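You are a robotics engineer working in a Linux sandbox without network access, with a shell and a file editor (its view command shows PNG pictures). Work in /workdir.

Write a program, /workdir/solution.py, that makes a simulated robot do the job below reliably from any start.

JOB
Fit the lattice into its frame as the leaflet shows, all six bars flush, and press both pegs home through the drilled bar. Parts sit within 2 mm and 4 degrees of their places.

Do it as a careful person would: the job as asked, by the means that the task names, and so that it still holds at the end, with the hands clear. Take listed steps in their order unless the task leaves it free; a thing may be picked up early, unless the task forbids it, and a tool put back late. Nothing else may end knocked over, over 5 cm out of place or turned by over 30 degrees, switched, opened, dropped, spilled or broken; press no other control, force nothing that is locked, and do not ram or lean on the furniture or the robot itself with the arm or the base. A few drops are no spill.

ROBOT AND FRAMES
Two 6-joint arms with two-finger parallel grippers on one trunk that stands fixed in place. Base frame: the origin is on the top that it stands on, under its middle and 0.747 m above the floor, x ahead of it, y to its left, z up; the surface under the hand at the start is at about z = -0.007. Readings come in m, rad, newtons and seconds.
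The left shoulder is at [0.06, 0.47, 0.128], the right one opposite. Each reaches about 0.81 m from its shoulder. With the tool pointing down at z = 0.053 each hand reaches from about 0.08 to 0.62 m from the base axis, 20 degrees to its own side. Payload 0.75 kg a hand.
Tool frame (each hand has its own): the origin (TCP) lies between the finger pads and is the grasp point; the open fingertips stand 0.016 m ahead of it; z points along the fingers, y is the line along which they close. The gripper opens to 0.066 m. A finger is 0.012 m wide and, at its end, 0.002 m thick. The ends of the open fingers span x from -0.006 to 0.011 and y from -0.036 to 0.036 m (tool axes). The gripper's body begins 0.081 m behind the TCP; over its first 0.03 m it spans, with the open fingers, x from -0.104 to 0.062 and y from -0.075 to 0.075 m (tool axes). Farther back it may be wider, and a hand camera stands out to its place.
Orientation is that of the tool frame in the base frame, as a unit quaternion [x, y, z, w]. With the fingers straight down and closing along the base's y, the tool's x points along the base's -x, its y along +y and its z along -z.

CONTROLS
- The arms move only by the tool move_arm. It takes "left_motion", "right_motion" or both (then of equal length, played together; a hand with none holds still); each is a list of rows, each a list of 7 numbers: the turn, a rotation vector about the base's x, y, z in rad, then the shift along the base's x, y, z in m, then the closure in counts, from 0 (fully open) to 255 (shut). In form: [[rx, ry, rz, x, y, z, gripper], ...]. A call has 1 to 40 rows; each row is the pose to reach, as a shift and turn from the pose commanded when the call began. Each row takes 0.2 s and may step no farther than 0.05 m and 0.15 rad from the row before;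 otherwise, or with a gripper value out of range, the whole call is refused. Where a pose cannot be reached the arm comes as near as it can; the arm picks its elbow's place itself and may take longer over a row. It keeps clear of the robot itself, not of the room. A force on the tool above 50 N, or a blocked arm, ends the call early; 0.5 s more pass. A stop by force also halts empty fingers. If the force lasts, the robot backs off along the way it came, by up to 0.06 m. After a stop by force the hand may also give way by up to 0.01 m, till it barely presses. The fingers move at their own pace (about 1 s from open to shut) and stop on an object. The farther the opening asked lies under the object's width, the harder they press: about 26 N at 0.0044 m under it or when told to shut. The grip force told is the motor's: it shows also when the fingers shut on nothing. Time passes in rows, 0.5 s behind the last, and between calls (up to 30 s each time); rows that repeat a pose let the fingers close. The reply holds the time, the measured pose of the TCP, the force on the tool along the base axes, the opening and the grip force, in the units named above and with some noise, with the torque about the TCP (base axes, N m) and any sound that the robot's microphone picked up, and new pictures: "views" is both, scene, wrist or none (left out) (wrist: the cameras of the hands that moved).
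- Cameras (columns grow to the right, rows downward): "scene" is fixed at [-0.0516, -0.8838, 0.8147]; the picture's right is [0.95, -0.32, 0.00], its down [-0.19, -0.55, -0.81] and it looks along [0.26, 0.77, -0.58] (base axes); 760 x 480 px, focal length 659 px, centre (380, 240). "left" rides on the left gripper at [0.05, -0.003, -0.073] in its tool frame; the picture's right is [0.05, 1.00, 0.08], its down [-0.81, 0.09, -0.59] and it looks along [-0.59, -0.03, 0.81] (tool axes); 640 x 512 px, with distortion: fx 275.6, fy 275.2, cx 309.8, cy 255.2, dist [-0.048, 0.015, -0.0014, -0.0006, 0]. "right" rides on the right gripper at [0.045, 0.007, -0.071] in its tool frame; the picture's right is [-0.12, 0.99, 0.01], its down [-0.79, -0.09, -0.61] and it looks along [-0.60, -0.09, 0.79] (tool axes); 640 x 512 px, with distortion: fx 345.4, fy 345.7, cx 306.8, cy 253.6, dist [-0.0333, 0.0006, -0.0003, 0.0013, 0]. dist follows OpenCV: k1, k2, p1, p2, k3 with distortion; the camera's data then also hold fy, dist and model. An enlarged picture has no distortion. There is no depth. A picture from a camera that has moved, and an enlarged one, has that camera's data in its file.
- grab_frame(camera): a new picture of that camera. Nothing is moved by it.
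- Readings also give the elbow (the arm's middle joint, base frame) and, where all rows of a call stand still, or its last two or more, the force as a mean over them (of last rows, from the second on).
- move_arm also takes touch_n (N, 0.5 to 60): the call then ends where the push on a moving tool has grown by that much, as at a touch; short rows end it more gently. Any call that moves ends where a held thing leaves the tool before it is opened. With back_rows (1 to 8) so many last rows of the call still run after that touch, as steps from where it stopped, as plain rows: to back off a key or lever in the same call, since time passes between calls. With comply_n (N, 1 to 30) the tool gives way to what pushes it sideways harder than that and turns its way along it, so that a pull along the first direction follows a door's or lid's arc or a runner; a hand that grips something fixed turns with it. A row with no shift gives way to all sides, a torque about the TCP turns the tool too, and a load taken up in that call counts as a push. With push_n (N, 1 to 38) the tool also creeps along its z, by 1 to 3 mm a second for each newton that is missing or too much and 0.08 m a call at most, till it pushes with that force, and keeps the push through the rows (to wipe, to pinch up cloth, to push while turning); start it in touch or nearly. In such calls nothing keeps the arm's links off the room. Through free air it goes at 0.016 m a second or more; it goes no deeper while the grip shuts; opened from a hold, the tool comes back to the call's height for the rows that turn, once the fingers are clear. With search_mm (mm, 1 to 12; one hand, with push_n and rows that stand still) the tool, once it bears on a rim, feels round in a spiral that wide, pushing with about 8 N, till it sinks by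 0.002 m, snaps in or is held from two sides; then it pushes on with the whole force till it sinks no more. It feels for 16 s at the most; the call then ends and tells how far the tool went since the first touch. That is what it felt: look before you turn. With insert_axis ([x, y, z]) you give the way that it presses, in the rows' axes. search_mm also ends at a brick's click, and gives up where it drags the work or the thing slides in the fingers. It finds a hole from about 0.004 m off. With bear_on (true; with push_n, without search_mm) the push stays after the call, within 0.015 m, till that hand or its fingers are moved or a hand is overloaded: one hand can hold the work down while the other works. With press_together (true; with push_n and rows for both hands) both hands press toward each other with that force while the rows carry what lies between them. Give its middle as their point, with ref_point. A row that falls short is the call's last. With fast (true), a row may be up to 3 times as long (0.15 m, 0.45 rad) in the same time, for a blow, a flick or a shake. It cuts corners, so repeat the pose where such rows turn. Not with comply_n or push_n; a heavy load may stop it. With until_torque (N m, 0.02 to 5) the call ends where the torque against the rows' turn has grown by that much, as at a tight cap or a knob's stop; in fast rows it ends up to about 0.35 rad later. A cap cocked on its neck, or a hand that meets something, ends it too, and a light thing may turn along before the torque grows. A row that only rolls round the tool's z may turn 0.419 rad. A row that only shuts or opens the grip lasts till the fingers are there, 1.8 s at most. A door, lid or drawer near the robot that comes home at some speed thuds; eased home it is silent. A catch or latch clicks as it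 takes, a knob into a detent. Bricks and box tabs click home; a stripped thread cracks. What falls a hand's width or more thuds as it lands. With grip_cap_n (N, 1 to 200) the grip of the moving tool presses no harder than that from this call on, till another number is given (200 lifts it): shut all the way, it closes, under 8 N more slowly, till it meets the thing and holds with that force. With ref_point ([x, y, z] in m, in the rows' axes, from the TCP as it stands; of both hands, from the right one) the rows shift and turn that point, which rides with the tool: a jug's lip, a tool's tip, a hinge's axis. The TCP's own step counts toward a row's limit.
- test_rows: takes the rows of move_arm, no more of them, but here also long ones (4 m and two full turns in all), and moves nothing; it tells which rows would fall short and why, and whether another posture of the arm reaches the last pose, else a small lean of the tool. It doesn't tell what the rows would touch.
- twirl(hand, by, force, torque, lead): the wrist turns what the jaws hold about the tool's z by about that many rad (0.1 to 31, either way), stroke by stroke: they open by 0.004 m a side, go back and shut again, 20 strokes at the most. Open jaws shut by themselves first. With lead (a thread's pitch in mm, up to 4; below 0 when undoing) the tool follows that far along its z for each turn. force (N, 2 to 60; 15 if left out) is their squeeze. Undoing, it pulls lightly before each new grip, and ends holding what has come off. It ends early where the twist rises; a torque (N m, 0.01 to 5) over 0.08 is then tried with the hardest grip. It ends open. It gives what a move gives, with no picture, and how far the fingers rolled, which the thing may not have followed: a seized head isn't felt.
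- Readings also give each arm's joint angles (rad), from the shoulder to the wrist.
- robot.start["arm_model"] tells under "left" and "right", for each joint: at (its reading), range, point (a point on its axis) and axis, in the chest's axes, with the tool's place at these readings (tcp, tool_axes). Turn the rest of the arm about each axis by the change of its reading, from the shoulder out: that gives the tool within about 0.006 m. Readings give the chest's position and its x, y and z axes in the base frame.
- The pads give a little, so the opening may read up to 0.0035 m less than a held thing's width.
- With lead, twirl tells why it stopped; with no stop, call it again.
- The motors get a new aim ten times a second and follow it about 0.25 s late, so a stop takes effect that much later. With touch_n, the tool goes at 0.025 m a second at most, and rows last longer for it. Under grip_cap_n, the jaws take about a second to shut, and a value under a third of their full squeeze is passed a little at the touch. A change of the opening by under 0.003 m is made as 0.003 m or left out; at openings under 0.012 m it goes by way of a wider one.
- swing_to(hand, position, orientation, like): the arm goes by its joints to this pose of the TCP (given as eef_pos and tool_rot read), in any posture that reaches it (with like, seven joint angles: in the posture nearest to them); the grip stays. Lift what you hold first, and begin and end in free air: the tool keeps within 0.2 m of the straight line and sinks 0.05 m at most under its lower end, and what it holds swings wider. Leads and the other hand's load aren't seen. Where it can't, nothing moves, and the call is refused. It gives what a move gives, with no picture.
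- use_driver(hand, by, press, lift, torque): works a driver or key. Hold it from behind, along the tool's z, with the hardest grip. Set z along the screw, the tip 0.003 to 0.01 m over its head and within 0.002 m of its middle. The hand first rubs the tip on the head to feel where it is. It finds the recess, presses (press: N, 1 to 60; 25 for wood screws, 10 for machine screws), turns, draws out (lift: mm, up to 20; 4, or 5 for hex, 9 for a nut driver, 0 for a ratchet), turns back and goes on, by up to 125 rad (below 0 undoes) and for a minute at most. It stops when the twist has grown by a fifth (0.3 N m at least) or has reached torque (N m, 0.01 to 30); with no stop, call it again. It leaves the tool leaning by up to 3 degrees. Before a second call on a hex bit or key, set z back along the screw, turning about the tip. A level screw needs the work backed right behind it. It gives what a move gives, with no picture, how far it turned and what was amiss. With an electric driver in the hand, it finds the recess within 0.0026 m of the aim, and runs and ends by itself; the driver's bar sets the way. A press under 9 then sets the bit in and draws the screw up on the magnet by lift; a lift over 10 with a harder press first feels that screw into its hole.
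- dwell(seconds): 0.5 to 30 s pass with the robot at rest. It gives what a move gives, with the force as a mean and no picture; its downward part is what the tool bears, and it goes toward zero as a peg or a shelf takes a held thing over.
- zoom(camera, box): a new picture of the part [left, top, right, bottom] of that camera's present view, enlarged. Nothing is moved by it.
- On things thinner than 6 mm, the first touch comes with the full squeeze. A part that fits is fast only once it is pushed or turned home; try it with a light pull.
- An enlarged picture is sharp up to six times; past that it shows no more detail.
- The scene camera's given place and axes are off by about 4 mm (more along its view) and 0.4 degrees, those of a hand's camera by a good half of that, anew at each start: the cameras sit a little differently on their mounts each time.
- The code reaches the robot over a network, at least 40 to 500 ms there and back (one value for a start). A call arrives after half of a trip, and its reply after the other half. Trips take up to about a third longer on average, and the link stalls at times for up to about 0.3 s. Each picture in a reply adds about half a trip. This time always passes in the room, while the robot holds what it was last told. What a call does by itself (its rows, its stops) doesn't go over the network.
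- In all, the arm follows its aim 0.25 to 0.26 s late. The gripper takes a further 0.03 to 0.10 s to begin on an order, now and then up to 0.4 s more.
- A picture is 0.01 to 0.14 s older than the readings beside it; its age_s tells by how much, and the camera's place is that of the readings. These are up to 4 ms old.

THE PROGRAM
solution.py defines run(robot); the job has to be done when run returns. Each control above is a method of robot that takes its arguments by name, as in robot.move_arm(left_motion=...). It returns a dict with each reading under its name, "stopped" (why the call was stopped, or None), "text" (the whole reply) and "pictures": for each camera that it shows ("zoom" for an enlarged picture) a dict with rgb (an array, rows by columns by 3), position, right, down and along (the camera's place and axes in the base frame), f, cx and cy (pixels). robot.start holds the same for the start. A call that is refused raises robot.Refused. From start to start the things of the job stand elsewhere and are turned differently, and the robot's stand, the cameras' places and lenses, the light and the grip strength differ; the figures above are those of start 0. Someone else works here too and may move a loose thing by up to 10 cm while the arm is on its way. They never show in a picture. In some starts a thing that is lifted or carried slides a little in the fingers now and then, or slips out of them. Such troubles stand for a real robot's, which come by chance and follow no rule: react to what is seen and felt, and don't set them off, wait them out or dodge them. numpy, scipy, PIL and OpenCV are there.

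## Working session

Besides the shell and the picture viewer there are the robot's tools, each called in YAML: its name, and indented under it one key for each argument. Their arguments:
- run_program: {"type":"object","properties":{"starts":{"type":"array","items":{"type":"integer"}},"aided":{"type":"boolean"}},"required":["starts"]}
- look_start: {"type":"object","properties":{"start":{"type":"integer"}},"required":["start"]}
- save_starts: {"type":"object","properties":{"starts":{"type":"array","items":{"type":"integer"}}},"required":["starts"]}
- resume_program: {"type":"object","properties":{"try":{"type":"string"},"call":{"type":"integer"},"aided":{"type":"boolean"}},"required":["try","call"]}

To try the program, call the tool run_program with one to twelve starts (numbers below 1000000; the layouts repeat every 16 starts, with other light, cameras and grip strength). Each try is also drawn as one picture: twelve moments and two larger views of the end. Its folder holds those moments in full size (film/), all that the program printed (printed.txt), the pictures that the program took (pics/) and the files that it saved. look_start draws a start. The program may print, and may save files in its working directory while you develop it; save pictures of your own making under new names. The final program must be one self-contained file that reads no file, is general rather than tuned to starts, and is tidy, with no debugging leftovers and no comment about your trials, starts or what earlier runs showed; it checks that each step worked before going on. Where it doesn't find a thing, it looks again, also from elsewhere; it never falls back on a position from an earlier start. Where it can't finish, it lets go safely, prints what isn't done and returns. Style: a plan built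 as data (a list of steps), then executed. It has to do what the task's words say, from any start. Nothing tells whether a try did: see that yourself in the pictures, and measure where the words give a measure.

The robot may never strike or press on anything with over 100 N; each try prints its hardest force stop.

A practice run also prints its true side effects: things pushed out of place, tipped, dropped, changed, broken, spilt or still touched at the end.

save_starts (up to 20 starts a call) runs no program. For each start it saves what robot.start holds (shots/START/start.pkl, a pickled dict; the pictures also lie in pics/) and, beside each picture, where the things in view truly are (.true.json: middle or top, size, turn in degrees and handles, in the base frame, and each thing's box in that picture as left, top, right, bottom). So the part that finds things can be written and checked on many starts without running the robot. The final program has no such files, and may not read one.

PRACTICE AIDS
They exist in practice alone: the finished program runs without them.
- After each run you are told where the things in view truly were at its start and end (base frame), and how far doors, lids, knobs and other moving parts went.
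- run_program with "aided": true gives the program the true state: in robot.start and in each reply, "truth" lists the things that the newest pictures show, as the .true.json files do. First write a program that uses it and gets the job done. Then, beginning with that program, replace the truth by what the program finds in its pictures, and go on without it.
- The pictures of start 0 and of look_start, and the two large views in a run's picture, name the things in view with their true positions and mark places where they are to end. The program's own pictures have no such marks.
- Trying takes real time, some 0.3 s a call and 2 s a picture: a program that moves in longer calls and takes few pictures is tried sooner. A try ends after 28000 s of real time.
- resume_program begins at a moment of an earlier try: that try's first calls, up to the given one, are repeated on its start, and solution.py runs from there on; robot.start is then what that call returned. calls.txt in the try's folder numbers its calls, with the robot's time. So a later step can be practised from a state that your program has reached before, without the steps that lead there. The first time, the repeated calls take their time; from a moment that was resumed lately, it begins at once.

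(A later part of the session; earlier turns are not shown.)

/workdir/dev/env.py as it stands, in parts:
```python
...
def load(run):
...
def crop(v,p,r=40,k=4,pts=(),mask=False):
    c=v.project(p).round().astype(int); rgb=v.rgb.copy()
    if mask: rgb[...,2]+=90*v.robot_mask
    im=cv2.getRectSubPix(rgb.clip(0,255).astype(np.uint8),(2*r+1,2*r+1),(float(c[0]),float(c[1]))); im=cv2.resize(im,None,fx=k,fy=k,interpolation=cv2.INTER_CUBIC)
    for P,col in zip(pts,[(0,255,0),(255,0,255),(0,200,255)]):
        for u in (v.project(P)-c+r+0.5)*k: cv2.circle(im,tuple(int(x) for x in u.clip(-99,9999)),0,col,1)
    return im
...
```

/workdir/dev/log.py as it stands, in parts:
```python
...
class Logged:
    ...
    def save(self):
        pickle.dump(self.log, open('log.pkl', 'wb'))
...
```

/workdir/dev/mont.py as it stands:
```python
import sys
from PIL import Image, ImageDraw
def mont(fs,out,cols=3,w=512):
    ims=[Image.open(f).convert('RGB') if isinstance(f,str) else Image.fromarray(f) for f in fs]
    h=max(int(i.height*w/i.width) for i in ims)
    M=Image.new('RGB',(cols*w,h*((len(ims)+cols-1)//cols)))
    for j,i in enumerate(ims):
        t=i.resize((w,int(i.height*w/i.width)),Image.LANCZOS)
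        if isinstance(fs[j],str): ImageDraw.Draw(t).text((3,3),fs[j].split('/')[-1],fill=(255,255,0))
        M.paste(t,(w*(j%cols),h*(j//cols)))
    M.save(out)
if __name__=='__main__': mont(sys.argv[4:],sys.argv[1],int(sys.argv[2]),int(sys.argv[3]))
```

run_program:
  starts: [184,185,186,187,188,189,190,191,192,193,194,182]

```text
start 184: the program ran to its end; ended at 616 s after 205 calls; force stops 0; side effects: none; picture: runs/063_start184/film.png
truly, at the start (base frame, m): lattice frame middle [0.299, -0.107, 0.009], turned -107.0 degrees; pale lattice bar middle [0.331, 0.063, 0.009], turned -3.0 degrees; pale lattice bar middle [0.255, 0.251, 0.009], turned 149.0 degrees; pale lattice bar middle [0.354, -0.444, 0.009], turned 163.0 degrees; brown lattice bar middle [0.302, -0.303, 0.009], turned 167.0 degrees; drilled lattice bar middle [0.407, 0.112, 0.009], turned 175.0 degrees; brown lattice bar middle [0.249, -0.333, 0.009], turned -9.0 degrees; dark peg middle [0.494, 0.219, 0.025], turned 176.0 degrees; lattice leaflet middle [0.584, -0.208, 0.128], turned -97.0 degrees; peg block middle [0.474, 0.223, 0.008], turned -12.0 degrees; brass spacer middle [0.223, -0.5, 0.009], turned -84.0 degrees
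truly, at the end (base frame, m): lattice frame middle [0.293, -0.097, 0.009], turned -106.0 degrees; pale lattice bar middle [0.293, -0.097, 0.009], turned -16.0 degrees; pale lattice bar middle [0.309, -0.044, 0.009], turned 164.0 degrees; pale lattice bar middle [0.278, -0.15, 0.009], turned 164.0 degrees; brown lattice bar middle [0.24, -0.082, 0.009], turned -106.0 degrees; drilled lattice bar middle [0.293, -0.097, 0.009], turned 74.0 degrees; brown lattice bar middle [0.346, -0.113, 0.009], turned 74.0 degrees; dark peg middle [0.324, 0.01, 0.017], turned 64.0 degrees; dark peg middle [0.262, -0.204, 0.017], turned 90.0 degrees; brass spacer middle [0.277, -0.512, 0.009], turned -142.0 degrees; brass spacer middle [0.223, -0.5, 0.009], turned -84.0 degrees; dowel block middle [0.258, 0.6, 0.008], turned 16.0 degrees; short rail blank middle [0.155, -0.643, 0.009], turned -108.0 degrees; guide bar middle [0.364, -0.725, 0.006], turned -89.0 degrees; peg block middle [0.472, 0.224, 0.008], turned -12.0 degrees; drill jig leaflet middle [0.519, -0.733, 0.128], turned -98.0 degrees
Trying to fit the third pale bar: the pale bar is not where it was
All steps are done.

start 185: the program ran to its end; ended at 509 s after 200 calls; force stops 0; side effects: none; picture: runs/063_start185/film.png
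truly, at the start (base frame, m): lattice frame middle [0.301, 0.058, 0.005], turned -76.0 degrees; pale lattice bar middle [0.281, 0.204, 0.005], turned 10.0 degrees; pale lattice bar middle [0.372, -0.266, 0.005], turned -166.0 degrees; pale lattice bar middle [0.246, 0.307, 0.005], turned 7.0 degrees; brown lattice bar middle [0.257, -0.132, 0.005], turned 22.0 degrees; drilled lattice bar middle [0.325, 0.27, 0.005], turned -163.0 degrees; brown lattice bar middle [0.319, -0.189, 0.005], turned -162.0 degrees; dark peg middle [0.336, 0.433, 0.02], turned 35.0 degrees; dark peg middle [0.371, 0.45, 0.02], turned 148.0 degrees; lattice leaflet middle [0.554, 0.067, 0.124], turned -74.0 degrees; brass spacer middle [0.434, -0.349, 0.005], turned -39.0 degrees; brass spacer middle [0.3, -0.386, 0.005], turned -48.0 degrees; peg block middle [0.353, 0.442, 0.003], turned 26.0 degrees; short rail blank middle [0.29, -0.546, 0.005], turned -73.0 degrees; guide bar middle [0.532, -0.495, 0.001], turned -89.0 degrees
truly, at the end (base frame, m): lattice frame middle [0.301, 0.053, 0.005], turned -77.0 degrees; pale lattice bar middle [0.301, 0.053, 0.005], turned 13.0 degrees; pale lattice bar middle [0.313, 0.002, 0.005], turned -167.0 degrees; pale lattice bar middle [0.289, 0.105, 0.005], turned 13.0 degrees; brown lattice bar middle [0.353, 0.065, 0.005], turned 103.0 degrees; drilled lattice bar middle [0.301, 0.054, 0.005], turned 103.0 degrees; brown lattice bar middle [0.25, 0.041, 0.005], turned -77.0 degrees; dark peg middle [0.325, -0.05, 0.012], turned -18.0 degrees; dark peg middle [0.276, 0.157, 0.012], turned 82.0 degrees; brass spacer middle [0.3, -0.386, 0.005], turned -48.0 degrees; peg block middle [0.353, 0.442, 0.003], turned 26.0 degrees; short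 rail blank middle [0.29, -0.546, 0.005], turned -73.0 degrees; brass spacer middle [0.434, -0.349, 0.005], turned -39.0 degrees; guide bar middle [0.532, -0.495, 0.001], turned -89.0 degrees; bush block middle [0.468, -0.75, 0.004], turned 12.0 degrees
All steps are done.

start 186: the program ran to its end; ended at 596 s after 227 calls; force stops 0; side effects: none; picture: runs/063_start186/film.png
truly, at the start (base frame, m): lattice frame middle [0.318, -0.022, 0.007], turned -82.0 degrees; pale lattice bar middle [0.372, 0.428, 0.007], turned 171.0 degrees; pale lattice bar middle [0.36, 0.265, 0.007], turned -170.0 degrees; pale lattice bar middle [0.321, -0.312, 0.007], turned -178.0 degrees; brown lattice bar middle [0.372, 0.197, 0.007], turned 28.0 degrees; drilled lattice bar middle [0.385, -0.202, 0.007], turned 171.0 degrees; brown lattice bar middle [0.294, -0.26, 0.007], turned 3.0 degrees; dark peg middle [0.4, 0.327, 0.024], turned 161.0 degrees; dark peg middle [0.443, 0.328, 0.024], turned 141.0 degrees; peg block middle [0.422, 0.327, 0.006], turned 1.0 degrees; lattice leaflet middle [0.616, 0.002, 0.121], turned -87.0 degrees; brass spacer middle [0.372, -0.367, 0.006], turned -94.0 degrees; brass spacer middle [0.437, -0.367, 0.006], turned -76.0 degrees
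truly, at the end (base frame, m): lattice frame middle [0.322, -0.026, 0.007], turned -81.0 degrees; pale lattice bar middle [0.313, 0.031, 0.007], turned -171.0 degrees; pale lattice bar middle [0.322, -0.026, 0.007], turned -171.0 degrees; pale lattice bar middle [0.331, -0.083, 0.007], turned -171.0 degrees; brown lattice bar middle [0.379, -0.017, 0.007], turned 99.0 degrees; drilled lattice bar middle [0.322, -0.026, 0.007], turned -81.0 degrees; brown lattice bar middle [0.265, -0.035, 0.007], turned 99.0 degrees; dark peg middle [0.304, 0.09, 0.015], turned 175.0 degrees; short rail blank middle [0.233, -0.561, 0.007], turned -95.0 degrees; brass spacer middle [0.372, -0.367, 0.006], turned -94.0 degrees; red wedge middle [0.232, 0.625, 0.024], turned -140.0 degrees; peg block middle [0.424, 0.327, 0.006], turned 1.0 degrees; brass spacer middle [0.437, -0.367, 0.006], turned -76.0 degrees; dowel block middle [0.116, 0.628, 0.006], turned 13.0 degrees; trial dowel middle [0.112, 0.645, 0.022], turned -77.0 degrees; trial dowel middle [0.079, 0.637, 0.022], turned -77.0 degrees
Trying to fit the drilled bar: the right arm stopped: stopped in row 8 (right hand): the held thing left the tool; the commanded pose is now the measured one
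All steps are done.

start 187: the program ran to its end; ended at 527 s after 209 calls; force stops 0; side effects: none; picture: runs/063_start187/film.png
truly, at the start (base frame, m): lattice frame middle [0.255, 0.029, 0.007], turned -74.0 degrees; pale lattice bar middle [0.26, 0.197, 0.007], turned 13.0 degrees; pale lattice bar middle [0.388, -0.239, 0.007], turned -177.0 degrees; pale lattice bar middle [0.278, -0.211, 0.007], turned -172.0 degrees; brown lattice bar middle [0.205, -0.149, 0.007], turned 12.0 degrees; drilled lattice bar middle [0.194, 0.253, 0.007], turned -169.0 degrees; brown lattice bar middle [0.288, 0.351, 0.007], turned -163.0 degrees; dark peg middle [0.073, 0.309, 0.022], turned 164.0 degrees; dark peg middle [0.113, 0.3, 0.022], turned -143.0 degrees; brass spacer middle [0.403, -0.292, 0.006], turned -114.0 degrees; lattice leaflet middle [0.558, 0.076, 0.135], turned -85.0 degrees; brass spacer middle [0.237, -0.354, 0.006], turned -29.0 degrees; peg block middle [0.093, 0.304, 0.005], turned -13.0 degrees
truly, at the end (base frame, m): lattice frame middle [0.256, 0.025, 0.007], turned -75.0 degrees; pale lattice bar middle [0.242, 0.078, 0.007], turned 15.0 degrees; pale lattice bar middle [0.27, -0.029, 0.007], turned -165.0 degrees; pale lattice bar middle [0.256, 0.025, 0.007], turned -165.0 degrees; brown lattice bar middle [0.203, 0.01, 0.007], turned 105.0 degrees; drilled lattice bar middle [0.256, 0.025, 0.007], turned 105.0 degrees; brown lattice bar middle [0.31, 0.039, 0.007], turned 105.0 degrees; dark peg middle [0.227, 0.133, 0.014], turned -174.0 degrees; dark peg middle [0.285, -0.083, 0.014], turned -126.0 degrees; short rail blank middle [0.25, -0.514, 0.007], turned -67.0 degrees; brass spacer middle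 [0.237, -0.354, 0.006], turned -29.0 degrees; brass spacer middle [0.403, -0.292, 0.006], turned -114.0 degrees; peg block middle [0.092, 0.305, 0.005], turned -13.0 degrees; guide bar middle [0.483, -0.508, 0.003], turned -97.0 degrees; drill jig leaflet middle [0.644, -0.513, 0.135], turned -82.0 degrees; bush block middle [0.396, -0.777, 0.006], turned 8.0 degrees
Trying to fit the drilled bar: the left arm stopped: stopped in row 1 (left hand): the held thing left the tool; the commanded pose is now the measured one
All steps are done.

start 188: the program ran to its end; ended at 598 s after 194 calls; force stops 0; side effects: none; picture: runs/063_start188/film.png
truly, at the start (base frame, m): lattice frame middle [0.251, 0.0, 0.004], turned 93.0 degrees; pale lattice bar middle [0.507, -0.277, 0.004], turned -164.0 degrees; pale lattice bar middle [0.33, -0.194, 0.004], turned 7.0 degrees; pale lattice bar middle [0.177, 0.267, 0.004], turned 7.0 degrees; brown lattice bar middle [0.278, 0.153, 0.004], turned 178.0 degrees; drilled lattice bar middle [0.261, 0.228, 0.004], turned -164.0 degrees; brown lattice bar middle [0.354, -0.235, 0.004], turned 13.0 degrees; dark peg middle [0.235, 0.354, 0.019], turned -133.0 degrees; dark peg middle [0.273, 0.341, 0.019], turned 44.0 degrees; lattice leaflet middle [0.559, 0.053, 0.135], turned -81.0 degrees; peg block middle [0.254, 0.348, 0.002], turned -19.0 degrees; brass spacer middle [0.388, -0.416, 0.003], turned -89.0 degrees; brass spacer middle [0.295, -0.45, 0.003], turned -79.0 degrees
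truly, at the end (base frame, m): lattice frame middle [0.25, 0.004, 0.004], turned 92.0 degrees; pale lattice bar middle [0.252, -0.051, 0.004], turned -178.0 degrees; pale lattice bar middle [0.25, 0.004, 0.004], turned 2.0 degrees; pale lattice bar middle [0.248, 0.059, 0.004], turned 2.0 degrees; brown lattice bar middle [0.305, 0.006, 0.004], turned 92.0 degrees; drilled lattice bar middle [0.25, 0.004, 0.004], turned 92.0 degrees; brown lattice bar middle [0.195, 0.002, 0.004], turned 92.0 degrees; dark peg middle [0.253, -0.107, 0.011], turned 177.0 degrees; dark peg middle [0.246, 0.115, 0.011], turned 13.0 degrees; brass spacer middle [0.295, -0.45, 0.003], turned -79.0 degrees; peg block middle [0.252, 0.348, 0.002], turned -19.0 degrees; brass spacer middle [0.388, -0.416, 0.003], turned -89.0 degrees; red wedge middle [0.216, 0.634, 0.021], turned -54.0 degrees; short rail blank middle [0.285, -0.64, 0.004], turned -85.0 degrees; guide bar middle [0.492, -0.572, -0.001], turned -73.0 degrees; dowel block middle [0.031, 0.63, 0.003], turned 12.0 degrees
All steps are done.

start 189: the program ran to its end; ended at 494 s after 181 calls; force stops 0; side effects: none; picture: runs/063_start189/film.png
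truly, at the start (base frame, m): lattice frame middle [0.344, -0.08, 0.003], turned -98.0 degrees; pale lattice bar middle [0.353, 0.131, 0.003], turned 178.0 degrees; pale lattice bar middle [0.378, -0.255, 0.003], turned 178.0 degrees; pale lattice bar middle [0.372, 0.167, 0.003], turned -2.0 degrees; brown lattice bar middle [0.342, 0.079, 0.003], turned -5.0 degrees; drilled lattice bar middle [0.28, -0.391, 0.003], turned 167.0 degrees; brown lattice bar middle [0.227, -0.31, 0.003], turned 3.0 degrees; dark peg middle [0.302, 0.256, 0.018], turned 55.0 degrees; dark peg middle [0.336, 0.233, 0.018], turned 121.0 degrees; brass spacer middle [0.363, -0.46, 0.002], turned -145.0 degrees; peg block middle [0.319, 0.244, 0.001], turned -33.0 degrees; brass spacer middle [0.279, -0.438, 0.002], turned -56.0 degrees; lattice leaflet middle [0.633, -0.138, 0.132], turned -96.0 degrees; guide bar middle [0.38, -0.647, -0.001], turned -102.0 degrees; drill jig leaflet middle [0.568, -0.713, 0.132], turned -96.0 degrees
truly, at the end (base frame, m): lattice frame middle [0.339, -0.076, 0.003], turned -98.0 degrees; pale lattice bar middle [0.339, -0.076, 0.003], turned 172.0 degrees; pale lattice bar middle [0.332, -0.13, 0.003], turned 172.0 degrees; pale lattice bar middle [0.347, -0.022, 0.003], turned -8.0 degrees; brown lattice bar middle [0.285, -0.069, 0.003], turned -98.0 degrees; drilled lattice bar middle [0.339, -0.076, 0.003], turned -98.0 degrees; brown lattice bar middle [0.393, -0.084, 0.003], turned 82.0 degrees; dark peg middle [0.354, 0.033, 0.01], turned 45.0 degrees; dark peg middle [0.324, -0.186, 0.01], turned 48.0 degrees; brass spacer middle [0.279, -0.438, 0.002], turned -56.0 degrees; brass spacer middle [0.363, -0.46, 0.002], turned -145.0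 degrees; peg block middle [0.319, 0.246, 0.001], turned -34.0 degrees; short rail blank middle [0.154, -0.646, 0.002], turned -91.0 degrees; guide bar middle [0.38, -0.647, -0.001], turned -102.0 degrees; drill jig leaflet middle [0.568, -0.713, 0.132], turned -96.0 degrees
All steps are done.

start 190: the program ran to its end; ended at 481 s after 180 calls; force stops 0; side effects: none; picture: runs/063_start190/film.png
truly, at the start (base frame, m): lattice frame middle [0.205, 0.001, 0.007], turned 6.0 degrees; pale lattice bar middle [0.309, 0.179, 0.007], turned 1.0 degrees; pale lattice bar middle [0.328, 0.239, 0.007], turned 11.0 degrees; pale lattice bar middle [0.291, -0.293, 0.007], turned -162.0 degrees; brown lattice bar middle [0.282, 0.305, 0.007], turned 12.0 degrees; drilled lattice bar middle [0.341, -0.153, 0.007], turned 7.0 degrees; brown lattice bar middle [0.204, -0.218, 0.007], turned 14.0 degrees; dark peg middle [0.268, 0.381, 0.023], turned 40.0 degrees; dark peg middle [0.31, 0.378, 0.023], turned 102.0 degrees; guide bar middle [0.49, -0.556, 0.002], turned -95.0 degrees; short rail blank middle [0.293, -0.585, 0.006], turned -90.0 degrees; peg block middle [0.289, 0.38, 0.005], turned -4.0 degrees; drill jig leaflet middle [0.648, -0.542, 0.127], turned -84.0 degrees; bush block middle [0.388, -0.793, 0.006], turned 6.0 degrees; red wedge middle [0.231, 0.692, 0.021], turned -110.0 degrees; dowel block middle [0.092, 0.673, 0.006], turned -29.0 degrees
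truly, at the end (base frame, m): lattice frame middle [0.206, -0.001, 0.007], turned 5.0 degrees; pale lattice bar middle [0.207, -0.001, 0.007], turned -85.0 degrees; pale lattice bar middle [0.263, 0.004, 0.007], turned -85.0 degrees; pale lattice bar middle [0.15, -0.006, 0.007], turned -85.0 degrees; brown lattice bar middle [0.201, 0.055, 0.007], turned 5.0 degrees; drilled lattice bar middle [0.207, -0.001, 0.007], turned 5.0 degrees; brown lattice bar middle [0.212, -0.058, 0.007], turned 5.0 degrees; dark peg middle [0.32, 0.01, 0.014], turned 58.0 degrees; dark peg middle [0.093, -0.011, 0.014], turned 2.0 degrees; peg block middle [0.286, 0.38, 0.005], turned -4.0 degrees; brass spacer middle [0.274, -0.348, 0.007], turned -93.0 degrees; brass spacer middle [0.336, -0.345, 0.007], turned -74.0 degrees; short rail blank middle [0.293, -0.585, 0.006], turned -90.0 degrees; red wedge middle [0.231, 0.692, 0.021], turned -110.0 degrees; guide bar middle [0.49, -0.556, 0.002], turned -95.0 degrees; dowel block middle [0.092, 0.673, 0.006], turned -29.0 degrees
All steps are done.

start 191: the program ran to its end; ended at 506 s after 180 calls; force stops 0; side effects: none; picture: runs/063_start191/film.png
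truly, at the start (base frame, m): lattice frame middle [0.221, 0.021, 0.003], turned 95.0 degrees; pale lattice bar middle [0.275, 0.185, 0.003], turned 1.0 degrees; pale lattice bar middle [0.229, 0.23, 0.003], turned 11.0 degrees; pale lattice bar middle [0.435, 0.408, 0.003], turned 171.0 degrees; brown lattice bar middle [0.337, -0.298, 0.003], turned -6.0 degrees; drilled lattice bar middle [0.311, -0.151, 0.003], turned 172.0 degrees; brown lattice bar middle [0.303, -0.23, 0.003], turned 9.0 degrees; dark peg middle [0.352, 0.307, 0.02], turned -40.0 degrees; dark peg middle [0.384, 0.334, 0.02], turned 57.0 degrees; lattice leaflet middle [0.557, 0.042, 0.117], turned -85.0 degrees; peg block middle [0.368, 0.321, 0.002], turned 40.0 degrees; brass spacer middle [0.304, -0.373, 0.004], turned -48.0 degrees; brass spacer middle [0.251, -0.39, 0.004], turned -113.0 degrees
truly, at the end (base frame, m): lattice frame middle [0.221, 0.024, 0.003], turned 93.0 degrees; pale lattice bar middle [0.225, -0.032, 0.003], turned 3.0 degrees; pale lattice bar middle [0.221, 0.024, 0.003], turned 3.0 degrees; pale lattice bar middle [0.218, 0.081, 0.003], turned -177.0 degrees; brown lattice bar middle [0.165, 0.021, 0.003], turned 93.0 degrees; drilled lattice bar middle [0.221, 0.025, 0.003], turned -87.0 degrees; brown lattice bar middle [0.278, 0.028, 0.003], turned 93.0 degrees; dark peg middle [0.228, -0.09, 0.011], turned -114.0 degrees; dark peg middle [0.214, 0.139, 0.011], turned 46.0 degrees; brass spacer middle [0.251, -0.39, 0.004], turned -113.0 degrees; brass spacer middle [0.304, -0.373, 0.004], turned -48.0 degrees; peg block middle [0.367, 0.321, 0.002], turned 39.0 degrees; short rail blank middle [0.208, -0.634, 0.002], turned -57.0 degrees; guide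 bar middle [0.451, -0.574, 0.0], turned -88.0 degrees; drill jig leaflet middle [0.607, -0.546, 0.117], turned -85.0 degrees; bush block middle [0.343, -0.794, 0.002], turned 5.0 degrees
All steps are done.

start 192: the program ran to its end; ended at 518 s after 195 calls; force stops 0; side effects: none; picture: runs/063_start192/film.png
truly, at the start (base frame, m): lattice frame middle [0.301, 0.055, 0.004], turned -91.0 degrees; pale lattice bar middle [0.205, 0.239, 0.004], turned 23.0 degrees; pale lattice bar middle [0.256, -0.146, 0.004], turned 175.0 degrees; pale lattice bar middle [0.269, -0.096, 0.004], turned -1.0 degrees; brown lattice bar middle [0.307, 0.315, 0.004], turned 4.0 degrees; drilled lattice bar middle [0.189, -0.224, 0.004], turned 2.0 degrees; brown lattice bar middle [0.282, 0.52, 0.004], turned -24.0 degrees; dark peg middle [0.195, 0.376, 0.018], turned 122.0 degrees; dark peg middle [0.232, 0.367, 0.018], turned -95.0 degrees; guide bar middle [0.412, -0.486, 0.0], turned -104.0 degrees; drill jig leaflet middle [0.575, -0.534, 0.124], turned -90.0 degrees; brass spacer middle [0.317, -0.294, 0.005], turned -135.0 degrees; short rail blank middle [0.186, -0.601, 0.003], turned -124.0 degrees; peg block middle [0.213, 0.372, 0.002], turned -14.0 degrees; bush block middle [0.293, -0.76, 0.003], turned 0.0 degrees
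truly, at the end (base frame, m): lattice frame middle [0.303, 0.054, 0.004], turned -91.0 degrees; pale lattice bar middle [0.304, 0.106, 0.004], turned -1.0 degrees; pale lattice bar middle [0.303, 0.002, 0.004], turned 179.0 degrees; pale lattice bar middle [0.303, 0.054, 0.004], turned -1.0 degrees; brown lattice bar middle [0.355, 0.054, 0.004], turned -91.0 degrees; drilled lattice bar middle [0.303, 0.054, 0.004], turned 89.0 degrees; brown lattice bar middle [0.251, 0.055, 0.004], turned -91.0 degrees; dark peg middle [0.304, 0.159, 0.011], turned 143.0 degrees; peg block middle [0.211, 0.373, 0.002], turned -14.0 degrees; brass spacer middle [0.195, -0.323, 0.005], turned -114.0 degrees; brass spacer middle [0.317, -0.294, 0.005], turned -135.0 degrees; guide bar middle [0.412, -0.486, 0.0], turned -104.0 degrees; short rail blank middle [0.186, -0.601, 0.003], turned -124.0 degrees; drill jig leaflet middle [0.575, -0.534, 0.124], turned -90.0 degrees; red wedge middle [0.283, 0.737, 0.022], turned -111.0 degrees; bush block middle [0.293, -0.76, 0.003], turned 0.0 degrees
Trying to fit the second pale bar: the pale bar is not where it was
All steps are done.

start 193: the program ran to its end; ended at 518 s after 204 calls; force stops 0; side effects: none; picture: runs/063_start193/film.png
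truly, at the start (base frame, m): lattice frame middle [0.248, 0.004, 0.002], turned -95.0 degrees; pale lattice bar middle [0.29, 0.164, 0.002], turned 1.0 degrees; pale lattice bar middle [0.284, 0.236, 0.002], turned 10.0 degrees; pale lattice bar middle [0.214, -0.246, 0.002], turned -171.0 degrees; brown lattice bar middle [0.234, -0.19, 0.002], turned 7.0 degrees; drilled lattice bar middle [0.441, 0.405, 0.002], turned -171.0 degrees; brown lattice bar middle [0.288, -0.322, 0.002], turned -11.0 degrees; dark peg middle [0.384, 0.331, 0.018], turned 115.0 degrees; dark peg middle [0.425, 0.34, 0.018], turned -25.0 degrees; peg block middle [0.404, 0.336, 0.0], turned 13.0 degrees; lattice leaflet middle [0.571, -0.005, 0.128], turned -91.0 degrees; brass spacer middle [0.356, -0.392, 0.002], turned -143.0 degrees; brass spacer middle [0.239, -0.386, 0.002], turned -35.0 degrees
truly, at the end (base frame, m): lattice frame middle [0.25, -0.001, 0.002], turned -95.0 degrees; pale lattice bar middle [0.25, -0.001, 0.002], turned -5.0 degrees; pale lattice bar middle [0.254, 0.054, 0.002], turned -5.0 degrees; pale lattice bar middle [0.245, -0.057, 0.002], turned 175.0 degrees; brown lattice bar middle [0.194, 0.003, 0.002], turned 85.0 degrees; drilled lattice bar middle [0.25, -0.001, 0.002], turned 85.0 degrees; brown lattice bar middle [0.306, -0.006, 0.002], turned 85.0 degrees; dark peg middle [0.24, -0.114, 0.01], turned 64.0 degrees; dark peg middle [0.259, 0.112, 0.009], turned -12.0 degrees; brass spacer middle [0.239, -0.386, 0.002], turned -35.0 degrees; brass spacer middle [0.356, -0.392, 0.002], turned -143.0 degrees; peg block middle [0.404, 0.335, 0.0], turned 13.0 degrees; short rail blank middle [0.206, -0.618, 0.002], turned -117.0 degrees;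 guide bar middle [0.409, -0.618, -0.002], turned -99.0 degrees; drill jig leaflet middle [0.599, -0.585, 0.128], turned -89.0 degrees
Trying to fit the third pale bar: the pale bar is not where it was
All steps are done.

start 194: the program ran to its end; ended at 632 s after 224 calls; force stops 0; side effects: none; picture: runs/063_start194/film.png
truly, at the start (base frame, m): lattice frame middle [0.251, 0.013, 0.008], turned -72.0 degrees; pale lattice bar middle [0.22, 0.18, 0.008], turned 18.0 degrees; pale lattice bar middle [0.412, -0.248, 0.008], turned -175.0 degrees; pale lattice bar middle [0.31, -0.179, 0.008], turned 9.0 degrees; brown lattice bar middle [0.203, 0.233, 0.008], turned 22.0 degrees; drilled lattice bar middle [0.301, -0.131, 0.008], turned 14.0 degrees; brown lattice bar middle [0.065, 0.272, 0.008], turned -176.0 degrees; dark peg middle [0.206, 0.359, 0.024], turned -152.0 degrees; dark peg middle [0.246, 0.363, 0.024], turned -109.0 degrees; lattice leaflet middle [0.552, 0.051, 0.136], turned -77.0 degrees; peg block middle [0.226, 0.361, 0.006], turned 6.0 degrees; brass spacer middle [0.297, -0.304, 0.007], turned -90.0 degrees; brass spacer middle [0.389, -0.32, 0.007], turned -124.0 degrees; red wedge middle [0.116, 0.617, 0.023], turned -73.0 degrees
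truly, at the end (base frame, m): lattice frame middle [0.251, 0.009, 0.008], turned -71.0 degrees; pale lattice bar middle [0.233, 0.061, 0.008], turned 19.0 degrees; pale lattice bar middle [0.268, -0.042, 0.008], turned -161.0 degrees; pale lattice bar middle [0.251, 0.009, 0.008], turned 19.0 degrees; brown lattice bar middle [0.199, -0.008, 0.008], turned -71.0 degrees; drilled lattice bar middle [0.25, 0.01, 0.008], turned 109.0 degrees; brown lattice bar middle [0.302, 0.027, 0.008], turned 109.0 degrees; dark peg middle [0.214, 0.114, 0.015], turned -144.0 degrees; peg block middle [0.226, 0.363, 0.006], turned 5.0 degrees; short rail blank middle [0.263, -0.595, 0.008], turned -95.0 degrees; brass spacer middle [0.297, -0.304, 0.007], turned -90.0 degrees; brass spacer middle [0.389, -0.32, 0.007], turned -124.0 degrees; red wedge middle [0.116, 0.617, 0.023], turned -73.0 degrees; guide bar middle [0.476, -0.517, 0.004], turned -78.0 degrees; drill jig leaflet middle [0.677, -0.487, 0.136], turned -76.0 degrees; bush block middle [0.455, -0.774, 0.006], turned 14.0 degrees
Trying to fit the first pale bar: the pale bar is not where it was
All steps are done.

start 182: the program ran to its end; ended at 546 s after 213 calls; force stops 0; side effects: none; picture: runs/063_start182/film.png
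truly, at the start (base frame, m): lattice frame middle [0.234, 0.168, 0.003], turned -176.0 degrees; pale lattice bar middle [0.319, 0.313, 0.003], turned 4.0 degrees; pale lattice bar middle [0.257, 0.59, 0.003], turned 20.0 degrees; pale lattice bar middle [0.277, -0.05, 0.003], turned 176.0 degrees; brown lattice bar middle [0.321, -0.124, 0.003], turned 8.0 degrees; drilled lattice bar middle [0.287, -0.183, 0.003], turned -180.0 degrees; brown lattice bar middle [0.349, 0.379, 0.003], turned 4.0 degrees; dark peg middle [0.298, 0.467, 0.018], turned 22.0 degrees; dark peg middle [0.335, 0.47, 0.018], turned 69.0 degrees; guide bar middle [0.48, -0.445, 0.001], turned -88.0 degrees; short rail blank middle [0.264, -0.393, 0.003], turned -90.0 degrees; bush block middle [0.408, -0.663, 0.003], turned 7.0 degrees; brass spacer middle [0.345, -0.267, 0.004], turned -131.0 degrees; drill jig leaflet middle [0.659, -0.402, 0.128], turned -82.0 degrees; brass spacer middle [0.41, -0.245, 0.004], turned -46.0 degrees; peg block middle [0.317, 0.469, 0.002], turned 4.0 degrees
truly, at the end (base frame, m): lattice frame middle [0.235, 0.166, 0.003], turned -176.0 degrees; pale lattice bar middle [0.235, 0.166, 0.003], turned -86.0 degrees; pale lattice bar middle [0.285, 0.17, 0.003], turned -86.0 degrees; pale lattice bar middle [0.185, 0.163, 0.003], turned 94.0 degrees; brown lattice bar middle [0.239, 0.116, 0.003], turned 4.0 degrees; drilled lattice bar middle [0.235, 0.166, 0.003], turned -176.0 degrees; brown lattice bar middle [0.232, 0.216, 0.003], turned 4.0 degrees; dark peg middle [0.134, 0.159, 0.01], turned -4.0 degrees; short rail blank middle [0.264, -0.393, 0.003], turned -90.0 degrees; peg block middle [0.314, 0.469, 0.002], turned 5.0 degrees; brass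 spacer middle [0.345, -0.267, 0.004], turned -131.0 degrees; guide bar middle [0.48, -0.445, 0.001], turned -88.0 degrees; brass spacer middle [0.41, -0.245, 0.004], turned -46.0 degrees; bush block middle [0.408, -0.663, 0.003], turned 7.0 degrees; red wedge middle [0.18, 0.744, 0.018], turned -75.0 degrees; drill jig leaflet middle [0.659, -0.402, 0.128], turned -82.0 degrees
All steps are done.
```

```bash
cd /workdir && cp solution.py dev/final_063.py && rm -rf dev/src_063 && cp -r src dev/src_063; ls runs/063_start186 runs/063_start186/film; ls runs/063_start186/pics | tail -4; F=""; for s in 186 192 194 182; do F="$F $(ls runs/063_start$s/pics/*.png | sort -V | tail -1)"; done; echo $F; python3 dev/mont.py v/m.png 2 640 $F; grep -c -i snap runs/063_start*/calls.txt; tail -3 runs/063_start186/calls.txt | cut -c1-300
```

```text
runs/063_start186:
calls.txt
film
film.png
pics
printed.txt
solution.py

runs/063_start186/film:
00_0s.png
01_32s.png
02_55s.png
03_78s.png
04_113s.png
05_154s.png
06_200s.png
07_265s.png
08_328s.png
09_396s.png
10_487s.png
11_596s.png
256_left.json
256_left.png
267_right.json
267_right.png
runs/063_start186/pics/267_right.png runs/063_start192/pics/235_right.png runs/063_start194/pics/264_right.png runs/063_start182/pics/253_left.png
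runs/063_start182/calls.txt:0
runs/063_start184/calls.txt:0
runs/063_start185/calls.txt:0
runs/063_start186/calls.txt:0
runs/063_start187/calls.txt:0
runs/063_start188/calls.txt:0
runs/063_start189/calls.txt:0
runs/063_start190/calls.txt:0
runs/063_start191/calls.txt:0
runs/063_start192/calls.txt:0
runs/063_start193/calls.txt:0
runs/063_start194/calls.txt:0
225 588.7 s move_arm
226 592.3 s move_arm
227 595.8 s move_arm
```

View /workdir/v/m.png

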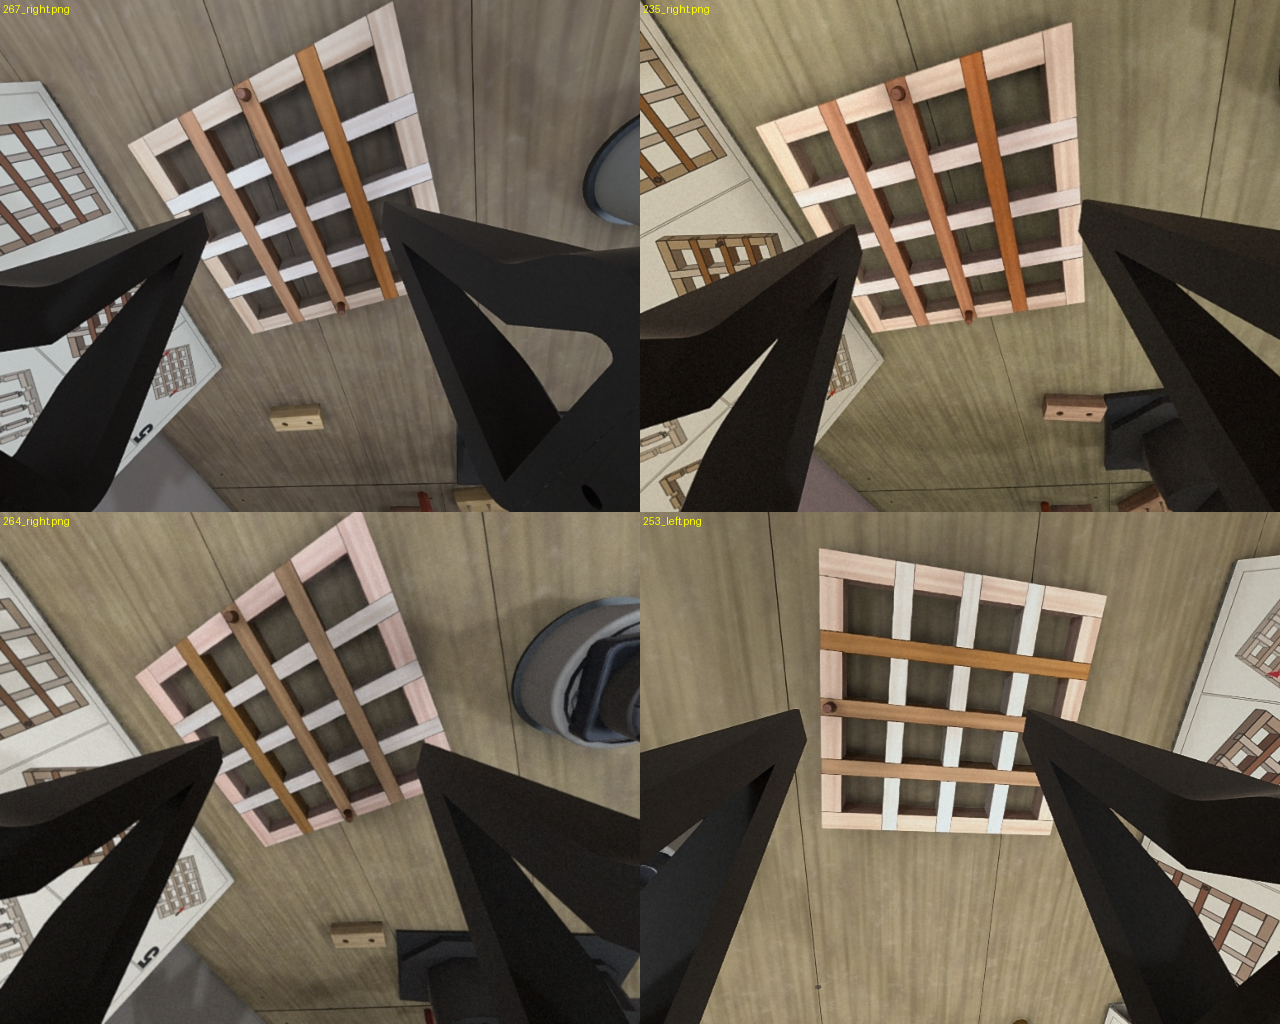

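View /workdir/runs/063_start182/film.png

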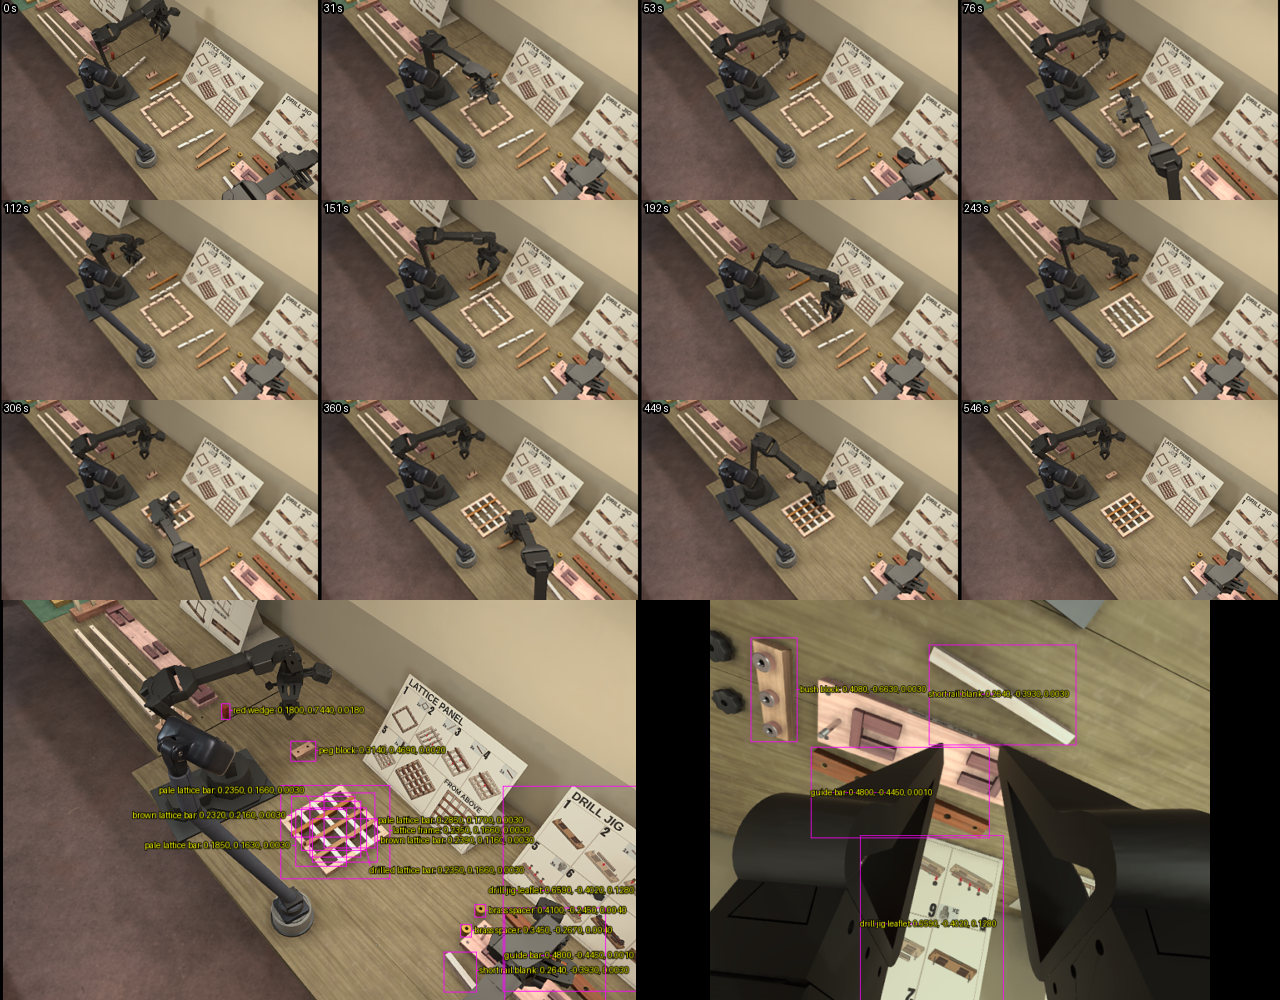

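```bash
cd /workdir && python3 - <<'EOF'
import pickle,glob
for run in ['062_start182','062_start3','062_start10','062_start13']:
    L=pickle.load(open(f'runs/{run}/log.pkl','rb')); k=-1; last=None
    print(run)
    snap=[i for i,(n,kw,o) in enumerate([x for x in L if x[0]!='note']) if 'snap' in str(o.get('heard'))]
    C=[x for x in L if x[0]!='note']
    for s in snap:
        row=[]
        for i in range(s-3,min(s+14,len(C))):
            o=C[i][2]; t=o.get('truth') or []; t=t if isinstance(t,list) else t['things']
            z=[x['centre'][2] for x in t if 'dark peg' in x['name'] and x['centre'][1]<0.22]
            F=max(o['left_ft_force'][2],o['right_ft_force'][2])
            row.append(f"{'*' if i==s else ''}{[round(a*1e3) for a in z]}:{F:.0f}")
        print(' ',s,C[s][2]['heard'],' '.join(row))
    t=C[0][2]['truth']; t=t if isinstance(t,list) else t['things']
    print([ (x['name'],x['centre'][2],x['size']) for x in t if 'dark peg' in x['name'] or 'frame' in x['name']][:2])
EOF
```

```text
062_start182
  170 snap [15]:19 [14]:21 [14]:24 *[10]:24 [10]:0 [10]:-0 [10]:-4 [10]:-1 [10]:4 [10]:3 [10]:3 [10]:4 [10]:6 [10]:13 [10]:-4 []:-0 []:0
  255 snap [10, 14]:18 [10, 14]:19 [10, 14]:22 *[10, 10]:23 [10, 10]:4 [10, 10]:5 [10]:-3 [10]:-4
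[('lattice frame', 0.003, [0.219, 0.219, 0.021]), ('dark peg', 0.018, [0.007, 0.007, 0.032])]
062_start3
  163 snap [19]:16 [19]:18 [19]:21 *[16]:22 [16]:4 [16]:3 [16]:3 [16]:4 [16]:-2 [16]:4 [16]:4 [16]:3 [16]:2 [16]:7 [15]:16 [15]:-4 [15]:-4
  237 snap [15, 19]:16 [15, 19]:19 [15, 18]:23 *[15, 15]:23 [15, 15]:4 [15, 15]:4 [15, 15]:4
[('lattice frame', 0.007, [0.249, 0.249, 0.024]), ('dark peg', 0.023, [0.008, 0.008, 0.036])]
062_start10
  149 snap [30]:3 [21]:10 [20]:14 *[15]:15 [15]:3 [15]:4 [15]:4 [15]:3 [15]:-2 [15]:3 [15]:3 [15]:2 [15]:3 [15]:7 [15]:17 [15]:-4 [15]:-4
  184 snap [15, 20]:10 [15, 20]:13 [15, 19]:18 *[15, 15]:17 [15, 15]:-2 [15, 15]:-2 [15, 15]:-3 [15, 15]:-1 [15, 15]:3 [15, 15]:1 [15, 15]:1 [15, 15]:3 [15, 15]:3 [15, 15]:5 [15, 15]:-4 [15, 15]:-4 [15, 15]:3
[('lattice frame', 0.007, [0.253, 0.253, 0.025]), ('dark peg', 0.024, [0.008, 0.008, 0.036])]
062_start13
  141 snap [32]:3 [32]:4 [22]:4 *[10]:8 [10]:3 [11]:3 [11]:2 [11]:3 [11]:-2 [11]:3 [11]:4 [11]:3 [11]:2 [10]:8 [10]:17 [10]:-4 [10]:-3
  179 snap [26, 10]:3 [16, 10]:8 [15, 10]:11 *[10, 10]:14 [11, 10]:2 [11, 10]:0 [11, 10]:-3 [11, 10]:-3 [11, 10]:4 [11, 10]:-1 [11, 10]:2 [11, 10]:3 [11, 10]:0 [11, 10]:5 [11, 10]:-3 [11, 10]:2 [11, 10]:4
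[('lattice frame', 0.003, [0.238, 0.238, 0.023]), ('dark peg', 0.018, [0.008, 0.008, 0.034])]
```

```bash
cd /workdir && python3 - <<'EOF'
from PIL import Image
import glob
f=sorted(glob.glob('runs/063_start182/film/*.png'))[-1]
im=Image.open(f); print(im.size)
w,h=im.size; im.crop((int(w*.42),int(h*.42),int(w*.64),int(h*.74))).resize((640,590),Image.BICUBIC).save('v/m.png')
EOF
```

```text
(640, 400)
```

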